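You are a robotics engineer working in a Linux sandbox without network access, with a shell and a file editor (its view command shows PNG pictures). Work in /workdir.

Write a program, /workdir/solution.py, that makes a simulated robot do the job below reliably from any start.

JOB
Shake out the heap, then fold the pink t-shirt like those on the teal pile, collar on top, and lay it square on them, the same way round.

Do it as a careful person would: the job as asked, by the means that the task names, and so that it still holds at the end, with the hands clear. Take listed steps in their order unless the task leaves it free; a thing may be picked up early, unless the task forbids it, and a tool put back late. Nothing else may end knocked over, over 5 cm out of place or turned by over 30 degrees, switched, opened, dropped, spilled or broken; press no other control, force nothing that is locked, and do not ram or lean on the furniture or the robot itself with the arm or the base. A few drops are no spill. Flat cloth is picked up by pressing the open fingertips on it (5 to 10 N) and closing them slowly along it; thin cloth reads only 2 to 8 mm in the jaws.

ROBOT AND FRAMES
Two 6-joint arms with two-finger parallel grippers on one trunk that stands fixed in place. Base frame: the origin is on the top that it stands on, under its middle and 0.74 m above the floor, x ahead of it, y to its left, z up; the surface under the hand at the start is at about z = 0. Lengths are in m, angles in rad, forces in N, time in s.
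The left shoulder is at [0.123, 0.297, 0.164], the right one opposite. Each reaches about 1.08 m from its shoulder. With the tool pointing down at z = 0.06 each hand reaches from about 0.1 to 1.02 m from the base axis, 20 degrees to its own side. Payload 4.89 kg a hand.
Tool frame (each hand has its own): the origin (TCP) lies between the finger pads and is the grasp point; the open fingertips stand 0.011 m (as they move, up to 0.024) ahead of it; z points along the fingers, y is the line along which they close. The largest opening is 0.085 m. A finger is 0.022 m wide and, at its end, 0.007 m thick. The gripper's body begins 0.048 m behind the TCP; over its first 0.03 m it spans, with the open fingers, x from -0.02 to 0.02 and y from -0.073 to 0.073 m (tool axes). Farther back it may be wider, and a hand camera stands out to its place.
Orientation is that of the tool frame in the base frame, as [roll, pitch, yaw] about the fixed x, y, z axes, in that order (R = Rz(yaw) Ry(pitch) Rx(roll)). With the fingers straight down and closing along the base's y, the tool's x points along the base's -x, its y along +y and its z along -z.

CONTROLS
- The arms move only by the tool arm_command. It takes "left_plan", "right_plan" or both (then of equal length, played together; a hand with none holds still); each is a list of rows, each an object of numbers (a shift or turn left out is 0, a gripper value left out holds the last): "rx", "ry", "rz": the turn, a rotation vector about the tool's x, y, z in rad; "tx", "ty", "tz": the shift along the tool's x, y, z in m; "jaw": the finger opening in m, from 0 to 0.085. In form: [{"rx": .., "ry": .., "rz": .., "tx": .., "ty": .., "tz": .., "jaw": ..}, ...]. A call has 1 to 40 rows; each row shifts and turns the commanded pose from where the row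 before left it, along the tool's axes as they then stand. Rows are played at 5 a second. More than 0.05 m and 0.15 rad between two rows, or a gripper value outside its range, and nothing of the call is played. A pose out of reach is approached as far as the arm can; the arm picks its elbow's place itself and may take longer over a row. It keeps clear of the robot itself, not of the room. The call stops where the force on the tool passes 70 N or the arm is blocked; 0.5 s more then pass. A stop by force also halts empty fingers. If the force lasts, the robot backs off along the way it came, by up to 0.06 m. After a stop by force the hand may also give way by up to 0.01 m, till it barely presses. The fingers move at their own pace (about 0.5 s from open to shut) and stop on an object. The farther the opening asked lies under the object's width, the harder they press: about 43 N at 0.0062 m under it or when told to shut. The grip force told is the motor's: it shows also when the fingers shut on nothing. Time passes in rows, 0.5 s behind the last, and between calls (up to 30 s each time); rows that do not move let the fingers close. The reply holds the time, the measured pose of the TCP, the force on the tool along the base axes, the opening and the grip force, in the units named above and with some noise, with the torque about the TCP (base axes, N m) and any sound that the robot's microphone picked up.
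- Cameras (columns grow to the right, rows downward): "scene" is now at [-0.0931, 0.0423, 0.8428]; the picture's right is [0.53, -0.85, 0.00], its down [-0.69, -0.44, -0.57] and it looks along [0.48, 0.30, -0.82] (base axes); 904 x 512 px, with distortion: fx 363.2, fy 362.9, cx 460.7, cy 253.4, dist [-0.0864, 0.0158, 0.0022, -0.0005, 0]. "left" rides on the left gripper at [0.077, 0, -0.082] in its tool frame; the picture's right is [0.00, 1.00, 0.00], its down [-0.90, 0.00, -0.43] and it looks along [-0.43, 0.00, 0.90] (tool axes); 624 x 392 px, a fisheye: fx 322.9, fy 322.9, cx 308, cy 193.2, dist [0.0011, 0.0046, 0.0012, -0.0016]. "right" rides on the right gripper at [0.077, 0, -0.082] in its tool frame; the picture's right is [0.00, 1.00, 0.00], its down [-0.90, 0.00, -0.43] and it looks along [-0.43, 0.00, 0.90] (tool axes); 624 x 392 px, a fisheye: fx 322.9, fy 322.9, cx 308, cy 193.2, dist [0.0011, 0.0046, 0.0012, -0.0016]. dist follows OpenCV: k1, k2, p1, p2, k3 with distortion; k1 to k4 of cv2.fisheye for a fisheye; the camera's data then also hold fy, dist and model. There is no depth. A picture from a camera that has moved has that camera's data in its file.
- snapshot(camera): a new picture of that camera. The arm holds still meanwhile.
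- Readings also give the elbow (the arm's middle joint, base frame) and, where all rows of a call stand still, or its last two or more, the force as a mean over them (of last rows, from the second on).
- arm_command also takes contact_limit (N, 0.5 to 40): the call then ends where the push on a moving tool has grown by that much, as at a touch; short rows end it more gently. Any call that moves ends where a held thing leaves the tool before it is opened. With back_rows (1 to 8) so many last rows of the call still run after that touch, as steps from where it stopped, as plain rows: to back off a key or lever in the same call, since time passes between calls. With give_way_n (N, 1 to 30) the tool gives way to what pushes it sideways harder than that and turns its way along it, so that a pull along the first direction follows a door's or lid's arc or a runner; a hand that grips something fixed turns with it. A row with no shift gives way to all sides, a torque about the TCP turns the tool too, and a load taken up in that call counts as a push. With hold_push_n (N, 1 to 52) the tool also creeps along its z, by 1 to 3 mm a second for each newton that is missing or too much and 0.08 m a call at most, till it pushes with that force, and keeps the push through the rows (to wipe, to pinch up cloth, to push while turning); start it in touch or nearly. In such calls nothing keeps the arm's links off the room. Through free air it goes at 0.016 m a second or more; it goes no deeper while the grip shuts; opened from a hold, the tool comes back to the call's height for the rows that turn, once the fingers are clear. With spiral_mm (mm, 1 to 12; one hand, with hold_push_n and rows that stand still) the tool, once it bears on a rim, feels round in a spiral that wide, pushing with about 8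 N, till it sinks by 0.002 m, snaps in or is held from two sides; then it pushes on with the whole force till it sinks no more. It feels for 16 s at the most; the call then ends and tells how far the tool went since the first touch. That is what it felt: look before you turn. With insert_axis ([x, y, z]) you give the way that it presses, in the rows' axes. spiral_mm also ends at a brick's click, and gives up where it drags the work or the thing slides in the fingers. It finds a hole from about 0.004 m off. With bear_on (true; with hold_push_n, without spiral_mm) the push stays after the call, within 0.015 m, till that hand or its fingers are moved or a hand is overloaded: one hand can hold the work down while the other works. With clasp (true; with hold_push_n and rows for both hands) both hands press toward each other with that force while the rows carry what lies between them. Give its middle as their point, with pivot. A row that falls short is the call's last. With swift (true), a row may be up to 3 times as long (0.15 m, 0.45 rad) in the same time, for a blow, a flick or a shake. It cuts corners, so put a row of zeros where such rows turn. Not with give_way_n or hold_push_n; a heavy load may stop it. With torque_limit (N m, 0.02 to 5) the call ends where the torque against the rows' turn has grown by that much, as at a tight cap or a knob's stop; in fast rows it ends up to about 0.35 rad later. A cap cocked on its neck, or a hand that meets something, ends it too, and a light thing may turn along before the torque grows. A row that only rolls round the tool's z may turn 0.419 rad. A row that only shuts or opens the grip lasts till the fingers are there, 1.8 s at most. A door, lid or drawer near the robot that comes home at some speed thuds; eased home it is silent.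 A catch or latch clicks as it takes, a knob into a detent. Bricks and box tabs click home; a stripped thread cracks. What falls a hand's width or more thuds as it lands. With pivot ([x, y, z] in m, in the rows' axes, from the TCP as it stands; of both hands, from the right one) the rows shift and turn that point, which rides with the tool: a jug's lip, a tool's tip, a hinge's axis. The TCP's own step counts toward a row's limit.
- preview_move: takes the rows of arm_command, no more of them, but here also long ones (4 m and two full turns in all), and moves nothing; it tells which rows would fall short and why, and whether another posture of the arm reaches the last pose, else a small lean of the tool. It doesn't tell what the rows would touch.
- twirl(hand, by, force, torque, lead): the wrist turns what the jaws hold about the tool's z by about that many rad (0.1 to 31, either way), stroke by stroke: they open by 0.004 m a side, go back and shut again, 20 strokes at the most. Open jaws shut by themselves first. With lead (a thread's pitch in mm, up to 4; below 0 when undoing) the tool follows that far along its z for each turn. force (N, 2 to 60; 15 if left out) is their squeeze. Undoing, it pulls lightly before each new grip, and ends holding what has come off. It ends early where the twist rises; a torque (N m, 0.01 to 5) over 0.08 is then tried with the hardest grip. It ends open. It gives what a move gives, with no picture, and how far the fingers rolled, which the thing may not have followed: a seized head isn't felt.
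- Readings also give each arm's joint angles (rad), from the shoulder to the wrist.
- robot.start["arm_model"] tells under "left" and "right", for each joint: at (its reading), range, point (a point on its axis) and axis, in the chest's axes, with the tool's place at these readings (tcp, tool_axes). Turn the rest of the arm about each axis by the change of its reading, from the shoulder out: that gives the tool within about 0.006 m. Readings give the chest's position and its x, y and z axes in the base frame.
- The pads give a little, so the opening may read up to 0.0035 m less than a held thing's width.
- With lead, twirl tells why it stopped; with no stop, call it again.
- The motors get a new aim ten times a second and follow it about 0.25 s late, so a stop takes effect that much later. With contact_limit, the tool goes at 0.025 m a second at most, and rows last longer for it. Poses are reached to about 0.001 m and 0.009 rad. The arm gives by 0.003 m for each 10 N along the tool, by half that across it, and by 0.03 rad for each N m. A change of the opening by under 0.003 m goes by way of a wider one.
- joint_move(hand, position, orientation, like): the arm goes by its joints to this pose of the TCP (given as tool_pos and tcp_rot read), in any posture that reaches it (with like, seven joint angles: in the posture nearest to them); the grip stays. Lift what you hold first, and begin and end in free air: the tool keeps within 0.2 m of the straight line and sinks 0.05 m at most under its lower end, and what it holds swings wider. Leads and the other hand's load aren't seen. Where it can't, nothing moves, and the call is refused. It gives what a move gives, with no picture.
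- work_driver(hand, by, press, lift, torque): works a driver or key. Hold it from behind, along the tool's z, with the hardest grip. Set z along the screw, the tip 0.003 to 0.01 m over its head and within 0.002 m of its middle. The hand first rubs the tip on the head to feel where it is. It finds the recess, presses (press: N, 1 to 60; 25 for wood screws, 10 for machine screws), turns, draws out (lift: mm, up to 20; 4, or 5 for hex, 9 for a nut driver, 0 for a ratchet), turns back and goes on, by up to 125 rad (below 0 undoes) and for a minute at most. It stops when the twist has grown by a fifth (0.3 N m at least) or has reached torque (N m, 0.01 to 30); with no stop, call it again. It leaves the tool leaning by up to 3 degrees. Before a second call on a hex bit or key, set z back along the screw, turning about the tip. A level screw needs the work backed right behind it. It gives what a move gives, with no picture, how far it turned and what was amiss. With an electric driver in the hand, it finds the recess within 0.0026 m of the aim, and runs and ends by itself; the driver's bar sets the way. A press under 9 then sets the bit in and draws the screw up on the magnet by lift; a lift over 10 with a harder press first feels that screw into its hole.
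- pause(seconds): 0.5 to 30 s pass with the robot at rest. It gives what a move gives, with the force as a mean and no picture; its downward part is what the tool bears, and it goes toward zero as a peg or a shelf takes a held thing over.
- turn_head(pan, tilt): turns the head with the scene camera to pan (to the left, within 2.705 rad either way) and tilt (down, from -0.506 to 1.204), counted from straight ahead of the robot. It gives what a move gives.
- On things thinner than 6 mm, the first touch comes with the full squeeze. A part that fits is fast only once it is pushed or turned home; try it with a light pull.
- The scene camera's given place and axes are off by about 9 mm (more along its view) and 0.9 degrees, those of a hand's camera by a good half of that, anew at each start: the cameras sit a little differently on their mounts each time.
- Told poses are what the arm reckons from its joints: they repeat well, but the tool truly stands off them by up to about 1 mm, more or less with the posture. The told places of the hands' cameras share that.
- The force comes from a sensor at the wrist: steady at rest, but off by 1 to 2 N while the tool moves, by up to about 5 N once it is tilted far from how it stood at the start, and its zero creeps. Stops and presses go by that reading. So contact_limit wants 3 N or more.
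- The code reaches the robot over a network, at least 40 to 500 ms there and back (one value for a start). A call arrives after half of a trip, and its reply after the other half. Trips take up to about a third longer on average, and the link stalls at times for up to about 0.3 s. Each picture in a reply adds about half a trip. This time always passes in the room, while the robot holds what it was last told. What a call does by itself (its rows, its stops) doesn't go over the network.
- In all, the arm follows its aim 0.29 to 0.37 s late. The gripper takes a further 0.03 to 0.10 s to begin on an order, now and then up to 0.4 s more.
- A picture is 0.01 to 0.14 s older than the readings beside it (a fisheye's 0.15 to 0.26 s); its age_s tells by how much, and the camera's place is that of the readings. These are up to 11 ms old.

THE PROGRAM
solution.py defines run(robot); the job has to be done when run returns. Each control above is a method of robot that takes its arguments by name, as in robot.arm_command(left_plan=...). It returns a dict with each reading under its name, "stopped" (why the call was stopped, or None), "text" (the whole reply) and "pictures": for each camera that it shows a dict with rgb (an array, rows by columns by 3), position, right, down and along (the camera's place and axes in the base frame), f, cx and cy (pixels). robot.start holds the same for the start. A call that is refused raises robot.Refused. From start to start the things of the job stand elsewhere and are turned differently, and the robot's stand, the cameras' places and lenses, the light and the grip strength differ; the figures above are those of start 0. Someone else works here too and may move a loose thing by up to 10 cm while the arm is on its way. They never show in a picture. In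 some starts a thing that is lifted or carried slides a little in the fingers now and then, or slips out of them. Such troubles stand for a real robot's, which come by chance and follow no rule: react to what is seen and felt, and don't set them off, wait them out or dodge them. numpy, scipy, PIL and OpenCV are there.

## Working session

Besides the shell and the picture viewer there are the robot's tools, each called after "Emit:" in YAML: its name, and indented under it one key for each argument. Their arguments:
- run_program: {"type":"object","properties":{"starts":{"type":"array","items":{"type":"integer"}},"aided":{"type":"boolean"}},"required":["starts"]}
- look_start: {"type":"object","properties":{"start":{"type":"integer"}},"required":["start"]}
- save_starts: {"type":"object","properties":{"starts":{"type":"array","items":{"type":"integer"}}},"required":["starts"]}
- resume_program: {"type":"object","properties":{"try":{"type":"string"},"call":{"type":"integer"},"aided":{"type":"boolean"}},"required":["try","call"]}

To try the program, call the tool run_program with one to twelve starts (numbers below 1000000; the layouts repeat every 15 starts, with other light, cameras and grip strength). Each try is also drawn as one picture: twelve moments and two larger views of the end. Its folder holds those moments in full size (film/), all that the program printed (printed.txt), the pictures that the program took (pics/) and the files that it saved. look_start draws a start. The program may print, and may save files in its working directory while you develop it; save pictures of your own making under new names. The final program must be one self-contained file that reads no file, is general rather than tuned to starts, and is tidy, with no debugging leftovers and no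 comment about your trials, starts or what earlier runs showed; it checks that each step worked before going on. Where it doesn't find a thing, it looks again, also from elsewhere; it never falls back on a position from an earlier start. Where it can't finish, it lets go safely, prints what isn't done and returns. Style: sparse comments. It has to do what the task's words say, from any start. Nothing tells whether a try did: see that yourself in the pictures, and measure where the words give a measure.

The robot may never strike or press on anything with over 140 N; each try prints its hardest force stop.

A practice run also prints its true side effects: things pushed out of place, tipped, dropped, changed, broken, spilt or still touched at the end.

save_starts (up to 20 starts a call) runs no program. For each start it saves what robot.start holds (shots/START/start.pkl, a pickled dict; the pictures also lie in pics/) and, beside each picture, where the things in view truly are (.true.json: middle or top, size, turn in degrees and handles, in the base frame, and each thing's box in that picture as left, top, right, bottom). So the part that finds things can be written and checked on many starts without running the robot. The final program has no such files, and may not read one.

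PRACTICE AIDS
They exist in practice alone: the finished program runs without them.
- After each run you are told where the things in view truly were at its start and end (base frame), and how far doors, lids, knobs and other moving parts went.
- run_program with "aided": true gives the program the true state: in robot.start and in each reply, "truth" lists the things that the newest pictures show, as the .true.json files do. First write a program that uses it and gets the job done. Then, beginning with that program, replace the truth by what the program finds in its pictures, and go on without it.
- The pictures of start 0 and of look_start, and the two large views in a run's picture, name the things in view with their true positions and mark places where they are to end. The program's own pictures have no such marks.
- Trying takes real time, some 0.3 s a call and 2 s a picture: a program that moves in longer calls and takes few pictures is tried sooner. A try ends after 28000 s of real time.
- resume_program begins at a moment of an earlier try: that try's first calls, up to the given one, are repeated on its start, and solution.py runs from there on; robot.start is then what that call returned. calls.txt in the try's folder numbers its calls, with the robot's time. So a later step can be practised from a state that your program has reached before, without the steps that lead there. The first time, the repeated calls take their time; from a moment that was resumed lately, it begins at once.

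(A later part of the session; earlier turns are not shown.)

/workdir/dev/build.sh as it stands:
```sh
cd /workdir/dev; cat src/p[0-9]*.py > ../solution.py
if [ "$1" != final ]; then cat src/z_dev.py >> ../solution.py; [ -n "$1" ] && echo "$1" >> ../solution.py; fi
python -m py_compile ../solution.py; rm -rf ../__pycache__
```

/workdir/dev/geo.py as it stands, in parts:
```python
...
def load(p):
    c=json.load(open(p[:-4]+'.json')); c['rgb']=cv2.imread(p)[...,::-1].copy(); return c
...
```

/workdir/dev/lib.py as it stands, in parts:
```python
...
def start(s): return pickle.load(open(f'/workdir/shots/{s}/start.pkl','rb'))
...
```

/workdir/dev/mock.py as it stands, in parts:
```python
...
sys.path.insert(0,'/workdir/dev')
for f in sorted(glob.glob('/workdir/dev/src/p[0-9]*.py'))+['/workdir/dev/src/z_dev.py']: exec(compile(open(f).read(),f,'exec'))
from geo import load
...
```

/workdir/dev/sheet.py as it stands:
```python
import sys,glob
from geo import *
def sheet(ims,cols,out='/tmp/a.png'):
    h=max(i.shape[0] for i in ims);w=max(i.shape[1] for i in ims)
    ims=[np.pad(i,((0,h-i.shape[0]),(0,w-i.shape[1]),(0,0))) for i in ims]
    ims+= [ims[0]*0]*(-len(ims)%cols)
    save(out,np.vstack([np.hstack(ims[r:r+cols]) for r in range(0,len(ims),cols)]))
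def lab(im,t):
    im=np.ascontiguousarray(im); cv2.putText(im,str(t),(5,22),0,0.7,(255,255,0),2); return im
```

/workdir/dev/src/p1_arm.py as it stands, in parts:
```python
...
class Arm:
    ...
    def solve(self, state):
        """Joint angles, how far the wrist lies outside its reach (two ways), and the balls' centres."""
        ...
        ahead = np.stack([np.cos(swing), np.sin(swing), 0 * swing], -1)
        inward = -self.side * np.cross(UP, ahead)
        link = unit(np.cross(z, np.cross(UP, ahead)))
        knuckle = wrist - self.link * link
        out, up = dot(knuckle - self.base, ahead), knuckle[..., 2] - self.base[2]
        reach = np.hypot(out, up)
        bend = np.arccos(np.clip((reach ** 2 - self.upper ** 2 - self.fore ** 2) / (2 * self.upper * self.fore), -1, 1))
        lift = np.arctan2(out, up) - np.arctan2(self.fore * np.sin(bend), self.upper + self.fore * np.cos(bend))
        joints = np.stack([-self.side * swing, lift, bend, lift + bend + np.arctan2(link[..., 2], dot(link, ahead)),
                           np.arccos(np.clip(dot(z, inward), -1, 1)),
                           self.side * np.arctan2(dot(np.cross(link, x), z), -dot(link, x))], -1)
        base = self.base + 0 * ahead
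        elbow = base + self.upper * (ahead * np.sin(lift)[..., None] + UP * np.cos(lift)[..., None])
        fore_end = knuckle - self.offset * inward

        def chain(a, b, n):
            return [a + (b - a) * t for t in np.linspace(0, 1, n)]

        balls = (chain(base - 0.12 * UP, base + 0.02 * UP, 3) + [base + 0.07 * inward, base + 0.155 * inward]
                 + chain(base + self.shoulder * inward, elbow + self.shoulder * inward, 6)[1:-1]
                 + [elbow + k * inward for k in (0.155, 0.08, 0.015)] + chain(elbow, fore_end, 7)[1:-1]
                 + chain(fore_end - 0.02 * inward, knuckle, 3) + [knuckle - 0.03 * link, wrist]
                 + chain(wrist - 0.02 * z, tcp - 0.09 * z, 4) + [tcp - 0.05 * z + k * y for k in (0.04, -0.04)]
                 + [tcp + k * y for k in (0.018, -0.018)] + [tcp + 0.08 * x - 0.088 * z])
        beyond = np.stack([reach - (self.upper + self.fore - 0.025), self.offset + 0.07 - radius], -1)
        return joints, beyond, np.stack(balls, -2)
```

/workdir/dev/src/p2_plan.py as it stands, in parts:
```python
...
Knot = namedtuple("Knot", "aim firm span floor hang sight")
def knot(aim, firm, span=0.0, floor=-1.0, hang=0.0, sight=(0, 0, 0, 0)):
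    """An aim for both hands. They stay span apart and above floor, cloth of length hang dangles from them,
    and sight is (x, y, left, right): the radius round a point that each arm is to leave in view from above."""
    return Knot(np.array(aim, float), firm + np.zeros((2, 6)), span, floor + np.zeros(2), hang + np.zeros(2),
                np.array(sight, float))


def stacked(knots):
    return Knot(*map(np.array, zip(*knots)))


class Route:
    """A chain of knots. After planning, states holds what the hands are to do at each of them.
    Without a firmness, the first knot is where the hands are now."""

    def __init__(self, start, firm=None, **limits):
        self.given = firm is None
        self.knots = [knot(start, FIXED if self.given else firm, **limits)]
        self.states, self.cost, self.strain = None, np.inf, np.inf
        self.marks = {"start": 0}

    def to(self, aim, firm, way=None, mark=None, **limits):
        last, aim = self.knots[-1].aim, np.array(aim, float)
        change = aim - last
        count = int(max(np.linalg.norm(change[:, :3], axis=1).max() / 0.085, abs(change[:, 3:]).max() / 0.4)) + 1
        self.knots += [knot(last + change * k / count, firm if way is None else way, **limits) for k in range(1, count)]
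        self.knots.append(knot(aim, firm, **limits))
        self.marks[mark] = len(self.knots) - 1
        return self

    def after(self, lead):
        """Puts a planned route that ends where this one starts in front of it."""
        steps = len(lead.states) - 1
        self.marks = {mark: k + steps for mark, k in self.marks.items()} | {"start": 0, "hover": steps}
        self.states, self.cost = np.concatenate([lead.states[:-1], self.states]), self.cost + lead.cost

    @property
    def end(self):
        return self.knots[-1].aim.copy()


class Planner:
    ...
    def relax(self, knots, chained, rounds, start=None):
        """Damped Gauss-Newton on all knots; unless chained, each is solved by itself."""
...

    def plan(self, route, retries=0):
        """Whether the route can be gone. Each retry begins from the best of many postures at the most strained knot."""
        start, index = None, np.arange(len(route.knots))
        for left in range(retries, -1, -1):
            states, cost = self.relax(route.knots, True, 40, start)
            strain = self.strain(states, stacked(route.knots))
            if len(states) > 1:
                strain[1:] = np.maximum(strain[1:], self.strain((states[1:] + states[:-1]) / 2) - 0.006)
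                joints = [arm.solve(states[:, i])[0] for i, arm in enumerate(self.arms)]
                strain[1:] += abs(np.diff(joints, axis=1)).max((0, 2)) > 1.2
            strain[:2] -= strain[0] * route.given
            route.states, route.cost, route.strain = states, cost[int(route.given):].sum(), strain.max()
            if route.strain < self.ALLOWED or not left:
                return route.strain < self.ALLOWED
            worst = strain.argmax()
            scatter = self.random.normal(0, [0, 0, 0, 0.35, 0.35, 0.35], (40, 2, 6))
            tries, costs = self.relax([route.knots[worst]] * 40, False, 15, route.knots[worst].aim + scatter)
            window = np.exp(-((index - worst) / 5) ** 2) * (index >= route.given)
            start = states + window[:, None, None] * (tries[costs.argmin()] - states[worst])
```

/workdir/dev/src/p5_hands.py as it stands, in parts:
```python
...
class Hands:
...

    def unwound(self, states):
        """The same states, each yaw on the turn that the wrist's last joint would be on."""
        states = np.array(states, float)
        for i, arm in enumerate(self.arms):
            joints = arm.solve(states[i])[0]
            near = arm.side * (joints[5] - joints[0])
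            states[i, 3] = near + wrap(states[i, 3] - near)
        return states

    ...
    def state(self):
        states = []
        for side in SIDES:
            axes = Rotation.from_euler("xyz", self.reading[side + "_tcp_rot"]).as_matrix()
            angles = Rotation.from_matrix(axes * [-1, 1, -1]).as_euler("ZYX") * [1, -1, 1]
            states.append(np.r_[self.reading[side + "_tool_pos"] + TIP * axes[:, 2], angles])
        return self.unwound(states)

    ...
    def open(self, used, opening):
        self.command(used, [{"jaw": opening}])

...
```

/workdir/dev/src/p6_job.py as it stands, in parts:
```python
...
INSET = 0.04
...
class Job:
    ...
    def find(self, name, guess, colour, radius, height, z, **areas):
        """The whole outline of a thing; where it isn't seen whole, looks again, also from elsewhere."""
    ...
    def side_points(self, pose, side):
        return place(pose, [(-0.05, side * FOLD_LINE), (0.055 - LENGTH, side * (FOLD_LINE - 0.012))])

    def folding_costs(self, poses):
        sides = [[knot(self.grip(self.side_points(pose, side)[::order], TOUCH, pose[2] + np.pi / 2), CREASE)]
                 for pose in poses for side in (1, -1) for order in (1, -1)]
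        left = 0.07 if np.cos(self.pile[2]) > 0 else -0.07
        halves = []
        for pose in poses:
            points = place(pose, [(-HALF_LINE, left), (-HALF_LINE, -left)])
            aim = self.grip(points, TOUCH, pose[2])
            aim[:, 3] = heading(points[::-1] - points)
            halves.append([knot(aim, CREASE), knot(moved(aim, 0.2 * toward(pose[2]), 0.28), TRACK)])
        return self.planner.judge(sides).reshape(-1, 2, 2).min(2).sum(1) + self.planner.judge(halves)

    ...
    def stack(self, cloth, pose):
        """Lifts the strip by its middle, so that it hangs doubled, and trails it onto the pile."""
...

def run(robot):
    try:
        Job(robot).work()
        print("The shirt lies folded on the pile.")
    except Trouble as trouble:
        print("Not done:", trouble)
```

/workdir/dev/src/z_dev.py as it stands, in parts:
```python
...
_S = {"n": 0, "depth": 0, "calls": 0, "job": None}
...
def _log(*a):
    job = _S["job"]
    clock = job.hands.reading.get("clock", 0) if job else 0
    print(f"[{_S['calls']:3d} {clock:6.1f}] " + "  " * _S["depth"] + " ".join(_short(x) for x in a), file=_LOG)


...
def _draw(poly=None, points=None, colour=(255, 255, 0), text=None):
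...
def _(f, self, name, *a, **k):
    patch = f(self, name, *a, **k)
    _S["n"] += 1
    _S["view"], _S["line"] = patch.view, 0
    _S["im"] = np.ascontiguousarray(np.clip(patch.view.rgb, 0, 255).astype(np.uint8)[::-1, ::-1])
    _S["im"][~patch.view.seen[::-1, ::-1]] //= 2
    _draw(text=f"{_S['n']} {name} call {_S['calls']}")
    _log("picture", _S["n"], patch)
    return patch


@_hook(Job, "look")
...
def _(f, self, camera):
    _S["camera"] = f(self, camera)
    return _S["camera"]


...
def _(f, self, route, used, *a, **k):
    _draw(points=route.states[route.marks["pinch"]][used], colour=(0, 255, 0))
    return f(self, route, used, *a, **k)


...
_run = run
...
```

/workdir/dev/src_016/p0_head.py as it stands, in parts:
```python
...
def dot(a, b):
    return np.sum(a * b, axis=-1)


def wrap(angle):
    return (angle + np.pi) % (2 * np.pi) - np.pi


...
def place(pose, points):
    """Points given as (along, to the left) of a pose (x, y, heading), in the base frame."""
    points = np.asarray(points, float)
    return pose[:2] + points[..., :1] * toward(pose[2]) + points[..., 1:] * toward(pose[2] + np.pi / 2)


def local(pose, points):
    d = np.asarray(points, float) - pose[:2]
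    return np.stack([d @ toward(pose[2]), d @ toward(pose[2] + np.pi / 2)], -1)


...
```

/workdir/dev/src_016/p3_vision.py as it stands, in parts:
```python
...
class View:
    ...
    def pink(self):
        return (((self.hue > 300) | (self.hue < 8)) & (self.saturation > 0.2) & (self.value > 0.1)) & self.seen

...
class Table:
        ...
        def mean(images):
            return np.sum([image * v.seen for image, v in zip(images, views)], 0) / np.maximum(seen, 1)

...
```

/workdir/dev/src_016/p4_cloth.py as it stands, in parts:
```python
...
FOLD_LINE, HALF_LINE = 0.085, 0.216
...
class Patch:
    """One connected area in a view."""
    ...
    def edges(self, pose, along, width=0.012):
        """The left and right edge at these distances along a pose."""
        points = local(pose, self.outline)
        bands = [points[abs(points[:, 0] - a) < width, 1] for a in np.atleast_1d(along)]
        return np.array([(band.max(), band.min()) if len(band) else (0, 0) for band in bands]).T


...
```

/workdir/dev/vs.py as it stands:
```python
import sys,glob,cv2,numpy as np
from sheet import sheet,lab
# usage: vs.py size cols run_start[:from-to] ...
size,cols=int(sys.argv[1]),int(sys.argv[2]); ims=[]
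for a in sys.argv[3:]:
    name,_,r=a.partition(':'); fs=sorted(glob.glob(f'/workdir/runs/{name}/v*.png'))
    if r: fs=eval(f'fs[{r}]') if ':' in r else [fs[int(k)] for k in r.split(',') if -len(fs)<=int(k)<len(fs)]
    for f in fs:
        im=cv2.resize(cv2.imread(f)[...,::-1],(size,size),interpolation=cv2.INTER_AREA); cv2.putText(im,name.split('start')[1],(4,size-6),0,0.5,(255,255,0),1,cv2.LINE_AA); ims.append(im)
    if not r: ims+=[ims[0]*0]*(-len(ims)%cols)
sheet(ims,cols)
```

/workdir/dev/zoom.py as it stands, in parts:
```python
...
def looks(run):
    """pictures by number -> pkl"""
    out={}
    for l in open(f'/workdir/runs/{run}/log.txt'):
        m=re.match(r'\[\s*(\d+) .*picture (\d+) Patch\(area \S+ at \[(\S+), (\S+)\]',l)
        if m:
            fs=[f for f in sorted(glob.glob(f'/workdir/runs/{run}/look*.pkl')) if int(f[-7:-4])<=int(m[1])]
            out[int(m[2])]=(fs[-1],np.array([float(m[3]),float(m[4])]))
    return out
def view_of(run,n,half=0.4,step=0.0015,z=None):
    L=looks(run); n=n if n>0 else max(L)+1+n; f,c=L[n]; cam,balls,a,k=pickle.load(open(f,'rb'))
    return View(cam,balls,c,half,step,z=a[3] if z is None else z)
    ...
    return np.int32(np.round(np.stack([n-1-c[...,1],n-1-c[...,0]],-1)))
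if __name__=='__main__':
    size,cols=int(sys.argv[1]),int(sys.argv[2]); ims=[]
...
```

```bash
cd /workdir/dev; cat > ed.py <<'E'
def sub(f,a,b):
    f='/workdir/dev/src/'+f
    s=open(f).read(); assert s.count(a)==1,(f,a,s.count(a)); open(f,'w').write(s.replace(a,b))
def between(f,a,b,new):
    f='/workdir/dev/src/'+f
    s=open(f).read(); assert s.count(a)==1,(f,a,s.count(a)); i=s.index(a); j=s.index(b,i) if b else len(s); open(f,'w').write(s[:i]+new+s[j:])
A,P,V,C,H,J,Z='p1_arm.py','p2_plan.py','p3_vision.py','p4_cloth.py','p5_hands.py','p6_job.py','z_dev.py'
E
python - <<'E'
from ed import *
sub(A,'''        joints = np.stack([-self.side * swing, lift, bend, lift + bend + np.arctan2(link[..., 2], dot(link, ahead)),
                           np.arccos(np.clip(dot(z, inward), -1, 1)),
                           self.side * np.arctan2(dot(np.cross(link, x), z), -dot(link, x))], -1)
''','''        twist = state[..., 3] - swing
        twist += wrap(np.arctan2(dot(np.cross(link, x), z), -dot(link, x)) - twist)
        joints = np.stack([-self.side * swing, lift, bend, lift + bend + np.arctan2(link[..., 2], dot(link, ahead)),
                           np.arccos(np.clip(dot(z, inward), -1, 1)), self.side * twist], -1)
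''')
sub(A,'''        return joints, beyond, np.stack(balls, -2)
''','''        return joints, beyond, np.stack(balls, -2)

    def winding(self, states):
        """The whole turns of yaw that are to be taken off these states to keep the last joint in its range."""
        twist = self.side * self.solve(states)[0][..., 5]
        return 2 * np.pi * np.round((twist.max() + twist.min()) / (4 * np.pi))
''')
between(H,'    def unwound(self','    @property','''    def unwound(self, states):
        states = np.array(states, float)
        states[:, 3] -= [arm.winding(state) for arm, state in zip(self.arms, states)]
        return states

''')
sub(P,'''    def after(self, lead):''','''    def split(self, k):
        """Adds a knot halfway between knot k and the next."""
        a, b = self.knots[k:k + 2]
        self.knots.insert(k + 1, Knot((a.aim + b.aim) / 2, *map(np.minimum, a[1:], b[1:])))
        self.states = np.insert(self.states, k + 1, self.states[k:k + 2].mean(0), 0)
        self.marks = {mark: n + (n > k) for mark, n in self.marks.items()}

    def after(self, lead):''')
between(P,'    def plan(self, route',None,'''    def settle(self, route):
        """Relaxes a route, with more knots where the way between two breaks a rule. Returns each knot's strain."""
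        for last in (False, False, False, True):
            states, cost = self.relax(route.knots, True, 40, route.states)
            route.states, route.cost = states, cost[int(route.given):].sum()
            strain = self.strain(states, stacked(route.knots))
            between = self.strain((states + np.concatenate([states[:1], states[:-1]])) / 2) - 0.004
            for values in (strain, between):
                values[:2] -= max(values[0], 0) * route.given
            if last or strain.max() > self.ALLOWED or between.max() < self.ALLOWED:
                return np.maximum(strain, between)
            for k in np.flatnonzero(between[1:] > self.ALLOWED / 2)[::-1]:
                route.split(k)

    def plan(self, route, retries=0):
        """Whether the route can be gone. Each retry begins from the best of many postures at the most strained knot."""
        if not route.given:
            aims = stacked(route.knots).aim
            winding = [arm.winding(aims[:, i]) for i, arm in enumerate(self.arms)]
            for k in route.knots:
                k.aim[:, 3] -= winding
        route.states = stacked(route.knots).aim if route.states is None else route.states
        for left in range(retries, -1, -1):
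            strain = self.settle(route)
            route.strain, worst, index = strain.max(), strain.argmax(), np.arange(len(strain))
            if route.strain < self.ALLOWED or not left:
                return route.strain < self.ALLOWED
            scatter = self.random.normal(0, [0, 0, 0, 0.35, 0.35, 0.35], (40, 2, 6))
            tries, costs = self.relax([route.knots[worst]] * 40, False, 15, route.knots[worst].aim + scatter)
            window = np.exp(-((index - worst) / 5) ** 2) * (index >= route.given)
            route.states = route.states + window[:, None, None] * (tries[costs.argmin()] - route.states[worst])


''')
sub(J,"left = 0.07 if np.cos(self.pile[2]) > 0 else -0.07","left = (FOLD_LINE + 0.005 - INSET) * np.sign(np.cos(self.pile[2]))")
E
WHY=1 STEPS=6 sh mocks.sh 5 7 12 11 0 1 2 3 4 8 10 14; for s in 5 7 12; do echo == $s; grep -A14 "> stack" /tmp/mock$s/log.txt | grep -E "WHY|stack" | head -4 | cut -c12-230; done
```

```text
== 5:   1 5 cpu 15 clock 131|  1 The shirt lies folded on the pile.|
== 7:   1 7 cpu 22 clock 141|  1 The shirt lies folded on the pile.|
== 12:   1 12 cpu 23 clock 135|  1 The shirt lies folded on the pile.|
== 11:   1 11 cpu 65 clock 159|  1 The shirt lies folded on the pile.|
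== 0:   1 0 cpu 12 clock 129|  1 The shirt lies folded on the pile.|
== 1:   1 1 cpu 14 clock 129|  1 The shirt lies folded on the pile.|
== 2:   1 2 cpu 13 clock 127|  1 The shirt lies folded on the pile.|
== 3:   1 3 cpu 14 clock 132|  1 The shirt lies folded on the pile.|
== 4:   1 4 cpu 15 clock 127|  1 The shirt lies folded on the pile.|
== 8:   1 8 cpu 16 clock 131|  1 The shirt lies folded on the pile.|
== 10:   1 10 cpu 16 clock 137|  1 The shirt lies folded on the pile.|
== 14:   1 14 cpu 17 clock 139|  1 The shirt lies folded on the pile.|
== 5
]   > stack Patch(area 0.0750 at [0.331, -0.018] cut 0.000) [0.551, -0.011, 0.035]
]     WHY (0,) cost 2.63 strain 0.049 jump 1.01 [17:handsL25=0.021] [18:handsL25=0.013] [19:handsL25=0.014][16.5:L.post30=0.042] [17.5:L.post20=0.053] [18.5:handsL25=0.013] n 22 {'start': 0, None: 19, 'pinch': 3, 'top':
]     WHY (0,) cost 5.14 strain 0.048 jump 1.13 [3:handsL30=0.006] [18:handsL30=0.032] [19:handsL30=0.032] [20:handsL27=0.004] [21:handsL30=0.008][17.5:L.post20=0.031] [18.5:handsL30=0.032] [19.5:handsL30=0.052] n 22 {'
]     WHY (0,) cost 3.95 strain 0.049 jump 1.05 [2:handsL30=0.028] [3:handsL30=0.028] [4:handsL30=0.005] [18:handsL30=0.020] [19:handsL30=0.016][1.5:handsL30=0.024] [2.5:handsL30=0.028] [3.5:handsL30=0.026] [14.5:handsL
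== 7
]   > stack Patch(area 0.0750 at [0.462, -0.311] cut 0.000) [0.31, -0.469, 3.942]
]     WHY (0,) cost 2.20 strain 0.056 jump 0.64 [18:handsL30=0.028][10.5:R.wall11=0.021] [11.5:handsL30=0.038] [12.5:handsL30=0.060] [17.5:handsL30=0.033] [18.5:handsL30=0.039] n 22 {'start': 0, None: 19, 'pinch': 3, 't
]     WHY (0,) cost 15.77 strain 0.102 jump 1.84 [2:handsL19=0.004] [3:handsL19=0.007] [8:span=0.005] [13:handsL25=0.006] [14:handsL25=0.011] [15:L.wall17=0.015] [16:L.wall17=0.007] [17:handsL22=0.054] [18:handsL20=0.01
]     WHY (0,) cost 5.78 strain 0.086 jump 1.39 [1:handsL30=0.008] [2:handsL30=0.010] [3:handsL30=0.009] [4:handsL30=0.010] [6:handsL30=0.007] [7:handsL30=0.007] [12:handsL30=0.011] [14:handsL30=0.032] [15:handsL30=0.02
== 12
]   > stack Patch(area 0.0748 at [0.407, -0.322] cut 0.000) [0.323, -0.12, 1.963]
]     WHY (0,) cost 0.67 strain 0.011 jump 0.50 [8:handsL25=0.004] [9:handsL25=0.004] [11:handsL25=0.004][10.5:handsL25=0.015] n 27 {'start': np.int64(0), None: np.int64(24), 'pinch': np.int64(3), 'top': np.int64(18), '
]     WHY (0,) cost 1.43 strain 0.072 jump 0.86 [5:handsL30=0.006] [8:handsL27=0.005] [11:L.wall17=0.004] [18:handsL30=0.004] [19:handsL30=0.013][5.5:handsL30=0.063] [7.5:handsL30=0.076] [8.5:handsL30=0.064] [14.5:hands
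]     WHY (0,) cost 5.37 strain 0.094 jump 1.82 [20:handsL25=0.006] [21:L.joint5=0.004] [25:handsL28=0.007] [26:handsL28=0.009] [27:R.wall22=0.006] [28:handsL21=0.006][15.5:handsL27=0.013] [26.5:handsL19=0.092] [27.5:ha
```

```bash
cd /workdir/dev; python - <<'E'
from ed import *
sub(J,"side * (FOLD_LINE - 0.012))])","side * (FOLD_LINE - 0.005))])")
sub(P,"self.marks = {mark: n + (n > k) for","self.marks = {mark: n + int(n > k) for")
sub(Z,'''    _S["camera"] = f(self, camera)
''','''    _S["camera"] = f(self, camera)
    _S["truth"] = self.reading.get("truth")
''')
sub(Z,'''    _log("picture", _S["n"], patch)
''','''    _log("picture", _S["n"], patch)
    if _S.get("truth"):
        _pk.dump(_S["truth"], open(f"truth{_S['n']:02d}.pkl", "wb"))
''')
sub(Z,'''def run(robot):
    try:
        _run(robot)''','''VARIANTS = {}


def run(robot):
    import os
    try:
        if VARIANTS:
            firsts = [_pk.load(open(f"/workdir/shots/{n}/start.pkl", "rb")) for n in range(15)]
            n = int(np.argmin([np.abs(np.r_[s["left_tool_pos"], s["right_tool_pos"]] - np.r_[robot.start["left_tool_pos"], robot.start["right_tool_pos"]]).sum() for s in firsts]))
            globals().update(VARIANTS.get(n, {}))
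            _log("layout", n, str(VARIANTS.get(n)), os.getcwd())
        _run(robot)''')
E
ls /workdir/shots; sh build.sh "STEPS = 8
VARIANTS = {2: dict(INSET=0.03), 3: dict(INSET=0.045), 4: dict(INSET=0.055), 5: dict(INSET=0.045), 6: dict(INSET=0.03), 7: dict(INSET=0.045), 9: dict(INSET=0.055), 11: dict(INSET=0.045)}"
```

```text
0
1
10
11
12
13
14
2
3
4
5
6
7
8
9
```

Emit:
run_program:
  starts: [2,3,4,5,6,7,9,11]
  aided: true

```text
start 2: the program ran to its end; ended at 174 s after 99 calls; force stops 0; side effects: none; picture: runs/019_start2/film.png
truly, at the start (base frame, m): pink t-shirt middle [0.298, 0.306, 0.032], its own corners (two of the hem, then the upper outer ends) [[0.212, 0.295, 0.002], [0.29, 0.311, 0.001], [0.342, 0.205, 0.001], [0.244, 0.383, 0.001]], the middle of its top edge [0.387, 0.275, 0.002], 20% lying open; stick pin leaflet middle [0.524, 0.765, 0.353], turned -90.0 degrees
truly, at the end (base frame, m): pink t-shirt middle [0.051, -0.195, 0.056], its own corners (two of the hem, then the upper outer ends) [[0.119, -0.158, 0.065], [0.146, -0.246, 0.047], [0.115, -0.193, 0.057], [0.08, -0.2, 0.052]], the middle of its top edge [0.159, -0.184, 0.045], 28% lying open; folded teal t-shirt middle [0.062, -0.189, 0.031], turned -87.0 degrees; folded teal t-shirt middle [0.072, -0.183, 0.01], turned -90.0 degrees
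The shirt lies folded on the pile.

start 3: the program ran to its end; ended at 291 s after 152 calls; force stops 0; side effects: none; picture: runs/019_start3/film.png
truly, at the start (base frame, m): pink t-shirt middle [0.377, 0.464, 0.032], its own corners (two of the hem, then the upper outer ends) [[0.291, 0.455, 0.002], [0.37, 0.468, 0.002], [0.418, 0.361, 0.001], [0.326, 0.541, 0.001]], the middle of its top edge [0.465, 0.429, 0.002], 20% lying open; stick pin leaflet middle [0.573, 0.865, 0.353], turned -90.0 degrees; charm display leaflet middle [0.573, 0.865, 0.053], turned -90.0 degrees
truly, at the end (base frame, m): pink t-shirt middle [0.331, 0.174, 0.006], its own corners (two of the hem, then the upper outer ends) [[0.403, 0.342, 0.039], [0.177, 0.26, 0.018], [0.259, 0.05, 0.001], [0.503, 0.157, 0.008]], the middle of its top edge [0.387, -0.001, 0.002], 75% lying open
Trying again: the cloth slipped out of the fingers
Trying again: a move ended early: out of reach
Not done: the shirt doesn't lie neatly folded on the pile

start 4: the program ran to its end; ended at 188 s after 102 calls; force stops 0; side effects: none; picture: runs/019_start4/film.png
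truly, at the start (base frame, m): pink t-shirt middle [0.382, 0.395, 0.032], its own corners (two of the hem, then the upper outer ends) [[0.298, 0.376, 0.002], [0.374, 0.398, 0.002], [0.435, 0.298, 0.001], [0.322, 0.466, 0.001]], the middle of its top edge [0.473, 0.371, 0.002], 21% lying open; stick pin leaflet middle [0.574, 0.815, 0.353], turned -90.0 degrees
truly, at the end (base frame, m): pink t-shirt middle [0.106, -0.221, 0.056], its own corners (two of the hem, then the upper outer ends) [[0.201, -0.199, 0.048], [0.174, -0.267, 0.053], [0.141, -0.178, 0.07], [0.137, -0.247, 0.056]], the middle of its top edge [0.224, -0.206, 0.043], 28% lying open; folded teal t-shirt middle [0.112, -0.207, 0.031], turned -87.0 degrees; folded teal t-shirt middle [0.123, -0.201, 0.01], turned -90.0 degrees
The shirt lies folded on the pile.

start 5: the program ran to its end; ended at 188 s after 109 calls; force stops 0; side effects: none; picture: runs/019_start5/film.png
truly, at the start (base frame, m): pink t-shirt middle [0.279, 0.415, 0.032], its own corners (two of the hem, then the upper outer ends) [[0.193, 0.41, 0.002], [0.271, 0.42, 0.001], [0.316, 0.311, 0.001], [0.23, 0.495, 0.001]], the middle of its top edge [0.365, 0.378, 0.002], 21% lying open; stick pin leaflet middle [0.474, 0.815, 0.353], turned -90.0 degrees
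truly, at the end (base frame, m): pink t-shirt middle [-0.045, -0.179, 0.055], its own corners (two of the hem, then the upper outer ends) [[0.049, -0.14, 0.051], [0.034, -0.246, 0.062], [-0.001, -0.163, 0.061], [-0.002, -0.213, 0.048]], the middle of its top edge [0.066, -0.163, 0.043], 28% lying open; folded teal t-shirt middle [-0.028, -0.183, 0.031], turned -88.0 degrees; folded teal t-shirt middle [-0.018, -0.179, 0.01], turned -91.0 degrees
The shirt lies folded on the pile.

start 6: the program ran to its end; ended at 201 s after 97 calls; force stops 0; side effects: none; picture: runs/019_start6/film.png
truly, at the start (base frame, m): pink t-shirt middle [0.398, 0.4, 0.032], its own corners (two of the hem, then the upper outer ends) [[0.322, 0.358, 0.002], [0.389, 0.401, 0.002], [0.476, 0.323, 0.001], [0.319, 0.451, 0.001]], the middle of its top edge [0.491, 0.404, 0.002], 20% lying open; stick pin leaflet middle [0.574, 0.815, 0.353], turned -90.0 degrees
truly, at the end (base frame, m): pink t-shirt middle [0.156, -0.22, 0.056], its own corners (two of the hem, then the upper outer ends) [[0.262, -0.149, 0.048], [0.264, -0.3, 0.023], [0.206, -0.19, 0.063], [0.19, -0.233, 0.056]], the middle of its top edge [0.255, -0.222, 0.046], 28% lying open; folded teal t-shirt middle [0.159, -0.209, 0.031], turned -86.0 degrees; folded teal t-shirt middle [0.171, -0.203, 0.01], turned -89.0 degrees
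The shirt lies folded on the pile.

start 7: the program ran to its end; ended at 338 s after 160 calls; force stops 0; side effects: none; picture: runs/019_start7/film.png
truly, at the start (base frame, m): pink t-shirt middle [0.505, -0.511, 0.032], its own corners (two of the hem, then the upper outer ends) [[0.572, -0.456, 0.002], [0.514, -0.51, 0.002], [0.415, -0.447, 0.001], [0.59, -0.548, 0.001]], the middle of its top edge [0.413, -0.529, 0.002], 21% lying open; folded teal t-shirt middle [0.337, -0.007, 0.031], turned 131.0 degrees; folded teal t-shirt middle [0.329, -0.013, 0.01], turned 128.0 degrees
truly, at the end (base frame, m): pink t-shirt middle [0.508, -0.345, 0.007], its own corners (two of the hem, then the upper outer ends) [[0.746, -0.37, 0.01], [0.536, -0.543, 0.002], [0.346, -0.398, 0.001], [0.558, -0.176, 0.001]], the middle of its top edge [0.375, -0.227, 0.002], 81% lying open
Not done: the shirt doesn't lie neatly folded on the pile

start 9: the program ran to its end; ended at 172 s after 92 calls; force stops 0; side effects: none; picture: runs/019_start9/film.png
truly, at the start (base frame, m): pink t-shirt middle [0.351, 0.427, 0.032], its own corners (two of the hem, then the upper outer ends) [[0.266, 0.442, 0.002], [0.345, 0.433, 0.002], [0.362, 0.317, 0.001], [0.323, 0.516, 0.001]], the middle of its top edge [0.426, 0.37, 0.002], 21% lying open; stick pin leaflet middle [0.524, 0.865, 0.353], turned -90.0 degrees; charm display leaflet middle [0.524, 0.865, 0.053], turned -90.0 degrees
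truly, at the end (base frame, m): pink t-shirt middle [0.08, -0.213, 0.056], its own corners (two of the hem, then the upper outer ends) [[0.171, -0.179, 0.059], [0.181, -0.265, 0.055], [0.134, -0.201, 0.055], [0.108, -0.214, 0.047]], the middle of its top edge [0.182, -0.189, 0.047], 27% lying open; folded teal t-shirt middle [0.096, -0.197, 0.031], turned -81.0 degrees; folded teal t-shirt middle [0.108, -0.185, 0.01], turned -83.0 degrees
The shirt lies folded on the pile.

start 11: the program ran to its end; ended at 176 s after 95 calls; force stops 0; side effects: none; picture: runs/019_start11/film.png
truly, at the start (base frame, m): pink t-shirt middle [0.587, -0.486, 0.032], its own corners (two of the hem, then the upper outer ends) [[0.661, -0.441, 0.002], [0.596, -0.486, 0.002], [0.506, -0.41, 0.001], [0.667, -0.534, 0.001]], the middle of its top edge [0.493, -0.492, 0.002], 21% lying open; folded teal t-shirt middle [0.263, 0.037, 0.031], turned 105.0 degrees; folded teal t-shirt middle [0.259, 0.029, 0.01], turned 102.0 degrees; stick pin leaflet middle [0.666, -0.982, 0.353], turned 135.0 degrees
truly, at the end (base frame, m): pink t-shirt middle [0.268, 0.041, 0.057], its own corners (two of the hem, then the upper outer ends) [[0.188, 0.0, 0.064], [0.177, 0.065, 0.056], [0.248, 0.008, 0.056], [0.217, 0.067, 0.061]], the middle of its top edge [0.167, 0.005, 0.046], 26% lying open; folded teal t-shirt middle [0.263, 0.037, 0.031], turned 105.0 degrees; folded teal t-shirt middle [0.259, 0.029, 0.01], turned 102.0 degrees
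The shirt lies folded on the pile.
```

```bash
cd /workdir/dev; grep -h layout ../runs/019_start2/log.txt; python - <<'E'
import pickle,glob
for s in (2,):
    f=sorted(glob.glob(f'/workdir/runs/019_start{s}/truth*.pkl'))[-1]
    for t in pickle.load(open(f,'rb')): print(t)
E
python zoom.py 400 4 019_start2:-2,-1 019_start6:-2,-1 019_start5:-2,-1 019_start11:-2,-1 019_start4:-2,-1 019_start9:-2,-1
```

```text
[  0    0.0] layout 2 {'INSET': 0.03} /workdir/runs/019_start2
{'name': 'pink t-shirt', 'centre': [0.051, -0.195, 0.056], 'corners': [[-0.048, -0.111, 0.069], [-0.044, -0.276, 0.074], [0.15, -0.293, 0.062], [0.15, -0.099, 0.06]], 'top_z': 0.078, 'own_corners': [[0.119, -0.158, 0.065], [0.146, -0.246, 0.047], [0.115, -0.193, 0.057], [0.08, -0.2, 0.052]], 'lies_open': 0.28, 'neck': [0.159, -0.184, 0.045]}
{'name': 'folded teal t-shirt', 'centre': [0.062, -0.189, 0.031], 'size': [0.189, 0.229, 0.021], 'yaw': -87.0, 'tilt': 0, 'foot_top_z': [0.021, 0.042]}
{'name': 'folded teal t-shirt', 'centre': [0.072, -0.183, 0.01], 'size': [0.189, 0.229, 0.021], 'yaw': -90.0, 'tilt': 0, 'foot_top_z': [-0.002, 0.022]}
```

View /tmp/a.png

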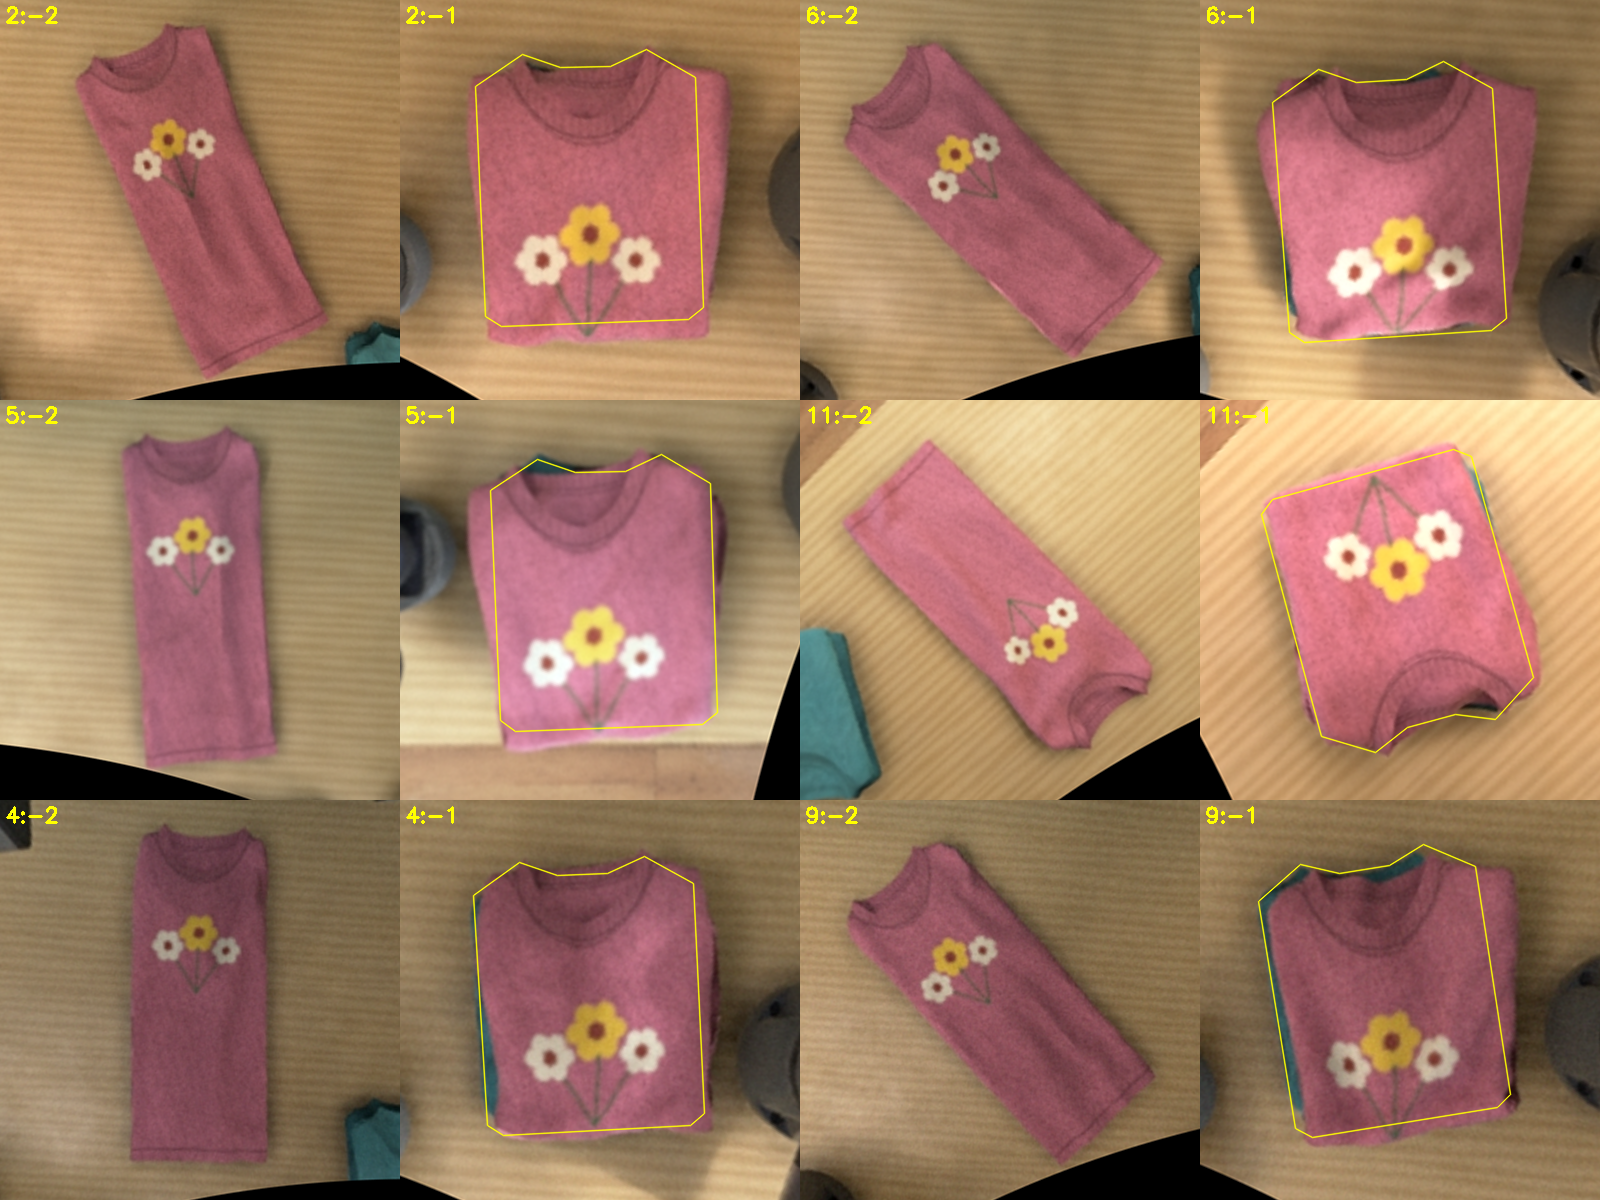

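```bash
cd /workdir/dev; cat > ev.py <<'E'
from zoom import *
import os
def ev(run):
    fs=sorted(glob.glob(f'/workdir/runs/{run}/truth*.pkl')); log=open(f'/workdir/runs/{run}/log.txt').read()
    if not fs: return run+' no truth'
    T=pickle.load(open(fs[-1],'rb')); pink=[t for t in T if t['name'].startswith('pink')][0]; teal=[t for t in T if 'teal' in t['name']]
    if not teal or pink['centre'][2]<0.03: return run+' not on pile'
    top=max(teal,key=lambda t:t['centre'][2]); P=np.r_[top['centre'][:2],np.radians(top['yaw']+90)]
    c=local(P,np.array(pink['corners'])[:,:2]); c=c[np.argsort(np.arctan2(c[:,1],c[:,0]))]  # back right, front right, front left, back left
    mm=lambda a:' '.join(f'{x*1000:4.0f}' for x in np.ravel(a))
    v=view_of(run,-1,0.2,0.001,z=0.055); cl=Patch.find(v,v.pink()); o=local(P,cl.outline)
    pl=re.findall(r'< pile_pose \((\[.*?\])',log); pp=np.array(eval(pl[-1])) if pl else P
    pe=np.r_[local(P,place(pp,[-0.108,0])),wrap(pp[2]-P[2])/17.45]
    hem=local(P,np.array(pink['own_corners'])[:2,:2])
    return (f"{run[:3]}/{run[9:]:>3} W {mm([c[2,1]-c[1,1],c[3,1]-c[0,1]])} y {mm([(c[2,1]+c[1,1])/2,(c[3,1]+c[0,1])/2])} xback {mm(c[[0,3],0])} neck {mm(local(P,pink['neck'][:2]))} hemx {mm(hem[:,0])} top {pink['top_z']*1000:.0f}"
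      f" | seen x {mm([o[:,0].min(),o[:,0].max()])} y {mm([o[:,1].min(),o[:,1].max()])} | pile err {mm(pe)}")
if __name__=='__main__':
    for a in sys.argv[1:]:
        for d in sorted(glob.glob(f'/workdir/runs/{a}*')): print(ev(os.path.basename(d)))
E
python ev.py 019; python vs.py 230 9 019_start3 019_start7; grep -E "^\S+ +\S+ +(!|> (spread|lift_|fold|stack|recover))|hold_push" ../runs/019_start3/log.txt | cut -c1-130
```

```text
019/ 11 W  173  156 y   -2   -7 xback -101 -106 neck  101    6 hemx   82   76 top 79 | seen x -117  111 y -102   93 | pile err   -1   -7    0
019/  2 W  194  165 y  -12    1 xback -110 -106 neck   97   -0 hemx   59   81 top 78 | seen x -123  109 y -118   92 | pile err    2   -2   -1
019_start3 not on pile
019/  4 W  166  170 y  -13  -12 xback -106  -99 neck  112   -5 hemx   89   59 top 80 | seen x -113  115 y -106   88 | pile err    3   -2    0
019/  5 W  184  158 y   12    4 xback -112 -119 neck   95   17 hemx   78   60 top 77 | seen x -125  113 y -100  107 | pile err    1   -2    0
019/  6 W  203  162 y  -21   -8 xback  -99 -101 neck   95  -20 hemx  107   98 top 75 | seen x -106  109 y -126   97 | pile err    3   -4   -0
019_start7 not on pile
019/  9 W  187  175 y  -21  -12 xback -104 -106 neck   86   -6 hemx   77   73 top 86 | seen x -123  101 y -123   76 | pile err    0   -7    0
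[ 24   32.9]         cmd 13 {hold_push_n: 10} stop None gap [4.8, 5.9] F [2.0, -1.0, 9.0] [-0.0, 2.0, 10.0] at [[0.32, 0.54, 0.01,
[ 40   67.6]         cmd 13 {hold_push_n: 10} stop None gap [6.4, 5.9] F [-0.0, 1.0, 10.0] [0.0, 2.0, 11.0] at [[0.49, 0.15, 0.01,
[ 58  102.5]         cmd 13 {hold_push_n: 10} stop None gap [6.4, 3.9] F [1.0, 1.0, 9.0] [1.0, -0.0, 12.0] at [[0.58, 0.33, 0.01, 
[ 76  140.4]           cmd 13 {hold_push_n: 10} stop None gap [4.8, 3.1] F [-3.0, -2.0, 11.0] [2.0, -1.0, 10.0] at [[0.48, 0.25, 0
[ 94  173.3]           cmd 13 {hold_push_n: 10} stop None gap [6.4, 4.5] F [-5.0, 1.0, 10.0] [4.0, -1.0, 10.0] at [[0.46, -0.14, 0
[102  193.0]   > spread Patch(area 0.1140 at [0.384, 0.167] cut 0.000) [0.198, 0.105, 3.478] 1.3417
[102  193.0]     > lift_hem Patch(area 0.1140 at [0.384, 0.167] cut 0.000) [0.198, 0.105, 3.478] ([0.601, 0.104], [0.504, 0.359])
[102  193.0]       > lift_two Patch(area 0.1140 at [0.384, 0.167] cut 0.000) [[0.582, 0.111], [0.492, 0.342]] 0.2680 0.4250 _ (exa
[109  206.7]           cmd 13 {hold_push_n: 10} stop None gap [7.6, 8.1] F [2.0, -5.0, 10.0] [-2.0, 4.0, 9.0] at [[0.49, 0.34, 0.0
[119  226.3]   > spread Patch(area 0.1185 at [0.333, 0.16] cut 0.000) [0.401, -0.022, 5.065] 1.2852
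[119  226.3]     > lift_hem Patch(area 0.1185 at [0.333, 0.16] cut 0.000) [0.401, -0.022, 5.065] ([0.391, 0.385], [0.149, 0.285])
[119  226.3]       > lift_two Patch(area 0.1185 at [0.333, 0.16] cut 0.000) [[0.384, 0.366], [0.165, 0.273]] 0.2680 0.4250 _ (exac
[126  241.4]           cmd 13 {hold_push_n: 10} stop None gap [7.3, 5.9] F [3.0, 1.0, 10.0] [-3.0, 0.0, 9.0] at [[0.17, 0.27, 0.01
[137  262.8]   > spread Patch(area 0.1159 at [0.342, 0.163] cut 0.000) [0.411, -0.02, 5.09] 1.2617
[137  262.8]     > lift_hem Patch(area 0.1159 at [0.342, 0.163] cut 0.000) [0.411, -0.02, 5.09] ([0.391, 0.385], [0.149, 0.283])
[137  262.8]       > lift_two Patch(area 0.1159 at [0.342, 0.163] cut 0.000) [[0.385, 0.366], [0.166, 0.272]] 0.2680 0.4250 _ (exa
[144  273.3]           cmd 13 {hold_push_n: 10} stop None gap [6.4, 5.9] F [3.0, 0.0, 10.0] [-3.0, -2.0, 10.0] at [[0.17, 0.27, 0.
```

View /tmp/a.png

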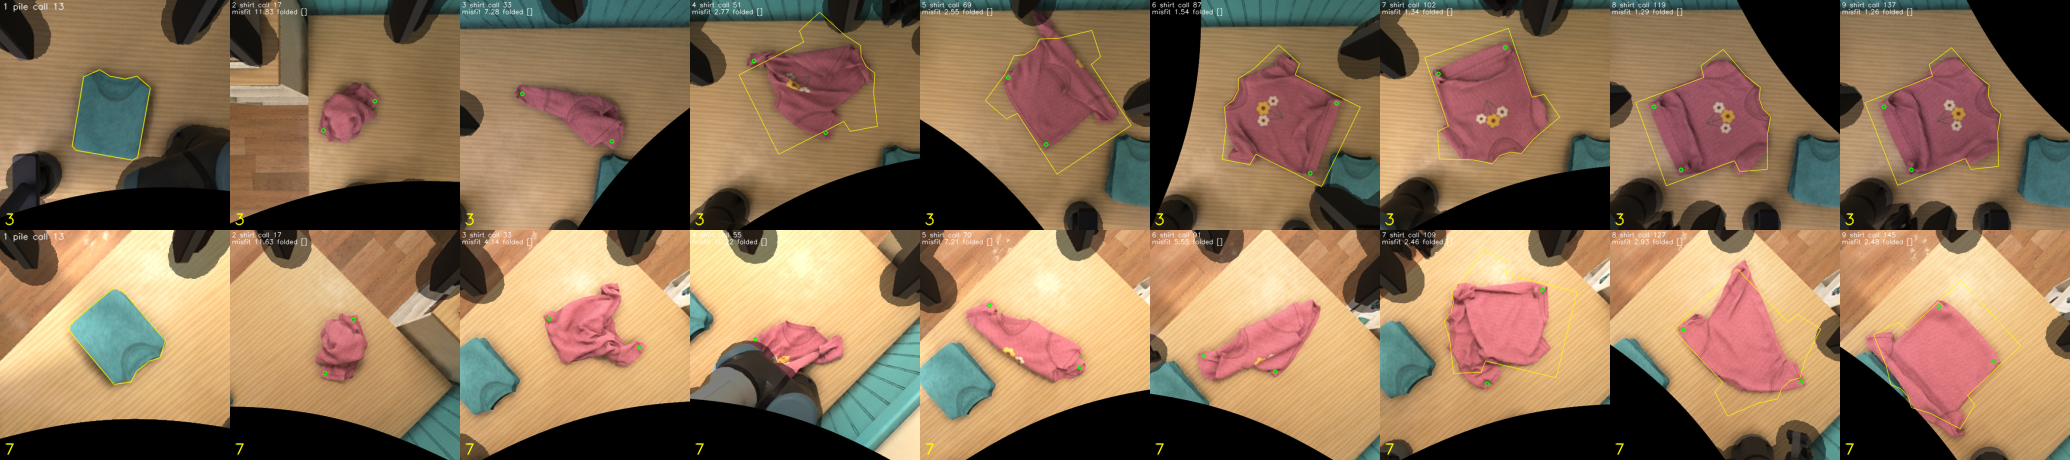

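```bash
cd /workdir/dev; python - <<'E'
from ed import *
sub(Z,'''    _draw(points=route.states[route.marks["pinch"]][used], colour=(0, 255, 0))
''','''    _draw(points=route.states[route.marks["pinch"]][used], colour=(0, 255, 0))
    _pk.dump((route.states, route.marks), open(f"route{_S['n']:02d}.pkl", "wb"))
''')
E
cat > /tmp/t.py <<'E'
import sys; sys.path.insert(0,'/workdir/dev')
from zoom import *
mm=lambda a:' '.join(f'{x*1000:4.0f}' for x in np.ravel(a))
for s in (2,4,5,6,9,11):
    run=f'019_start{s}'; fs=sorted(glob.glob(f'/workdir/runs/{run}/truth*.pkl'))
    L=open(f'/workdir/runs/{run}/log.txt').read().splitlines()
    k=max(i for i,l in enumerate(L) if '> stack' in l); pose=np.array(eval(re.search(r'\) (\[.*\])',L[k])[1]))
    cm=[(l,np.array(eval(l[l.index(' at ')+4:]))) for l in L[k:] if ' cmd ' in l]
    pink=[t for t in pickle.load(open(fs[-2],'rb')) if 'pink' in t['name']][0]
    c=local(pose,np.array(pink['corners'])[:,:2]); c=c[np.argsort(np.arctan2(c[:,1],c[:,0]+0.21))]
    v=view_of(run,-2); cl=Patch.find(v,v.pink()); e=cl.edges(pose,[-0.05,-0.216,-0.4])
    print(s,'true strip y: collar end',mm(c[[1,2],1]),'hem',mm(c[[0,3],1]),'x',mm(c[[0,3],0]),'neck',mm(local(pose,pink['neck'][:2])),'| seen',mm(e.T))
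    print('   pinch gaps',[re.search(r'gap (\[.*?\])',l)[1] for l,_ in cm if 'hold_push' in l],'tilt/roll at pinch',[a for l,a in cm if 'hold_push' in l][-1][:,4:].ravel(),'at down',[a for l,a in cm if ' cmd 1 ' in l][-1][:,3:].ravel())
E
python /tmp/t.py
```

```text
2 true strip y: collar end  -89   87 hem  -88   84 x -425 -430 neck  -12    2 | seen   91  -93   87  -86   89  -88
   pinch gaps ['[8.3, 7.6]'] tilt/roll at pinch [ 0.    0.01 -0.01 -0.  ] at down [-1.54 -0.07 -0.32  1.64 -0.18 -0.29]
4 true strip y: collar end  -78   77 hem  -92   83 x -424 -426 neck   -1   -1 | seen   87  -86   90  -86   86  -91
   pinch gaps ['[8.4, 7.6]'] tilt/roll at pinch [ 0.21  0.01  0.21 -0.01] at down [-1.7   0.73 -0.22  1.66 -0.34 -0.13]
5 true strip y: collar end  -81   87 hem  -81   89 x -420 -423 neck   -4    1 | seen   85  -92   84  -84   87  -84
   pinch gaps ['[8.1, 8.4]'] tilt/roll at pinch [ 0.16  0.    0.15 -0.01] at down [-1.57 -0.19 -0.58  1.5   0.29 -0.13]
6 true strip y: collar end  -82   94 hem  -86   87 x -431 -435 neck  -13   -2 | seen   94  -86   92  -80   88  -86
   pinch gaps ['[6.8, 7.2]'] tilt/roll at pinch [ 0.18  0.   -0.3  -0.  ] at down [-1.6   0.84 -0.06 -1.52  0.28  0.11]
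9 true strip y: collar end  -84   76 hem  -81   90 x -430 -434 neck  -11    6 | seen   86  -92   87  -92   86  -86
   pinch gaps ['[6.8, 7.2]'] tilt/roll at pinch [ 0.19  0.    0.21 -0.  ] at down [-1.66  0.58 -0.3   1.8  -0.32 -0.27]
11 true strip y: collar end  -50   79 hem  -74   81 x -429 -427 neck   -9    1 | seen   83  -90   81  -83   79  -82
   pinch gaps ['[7.9, 8.4]'] tilt/roll at pinch [ 0.14 -0.    0.21 -0.  ] at down [-1.29  0.15  0.    1.84  0.21  0.01]
```

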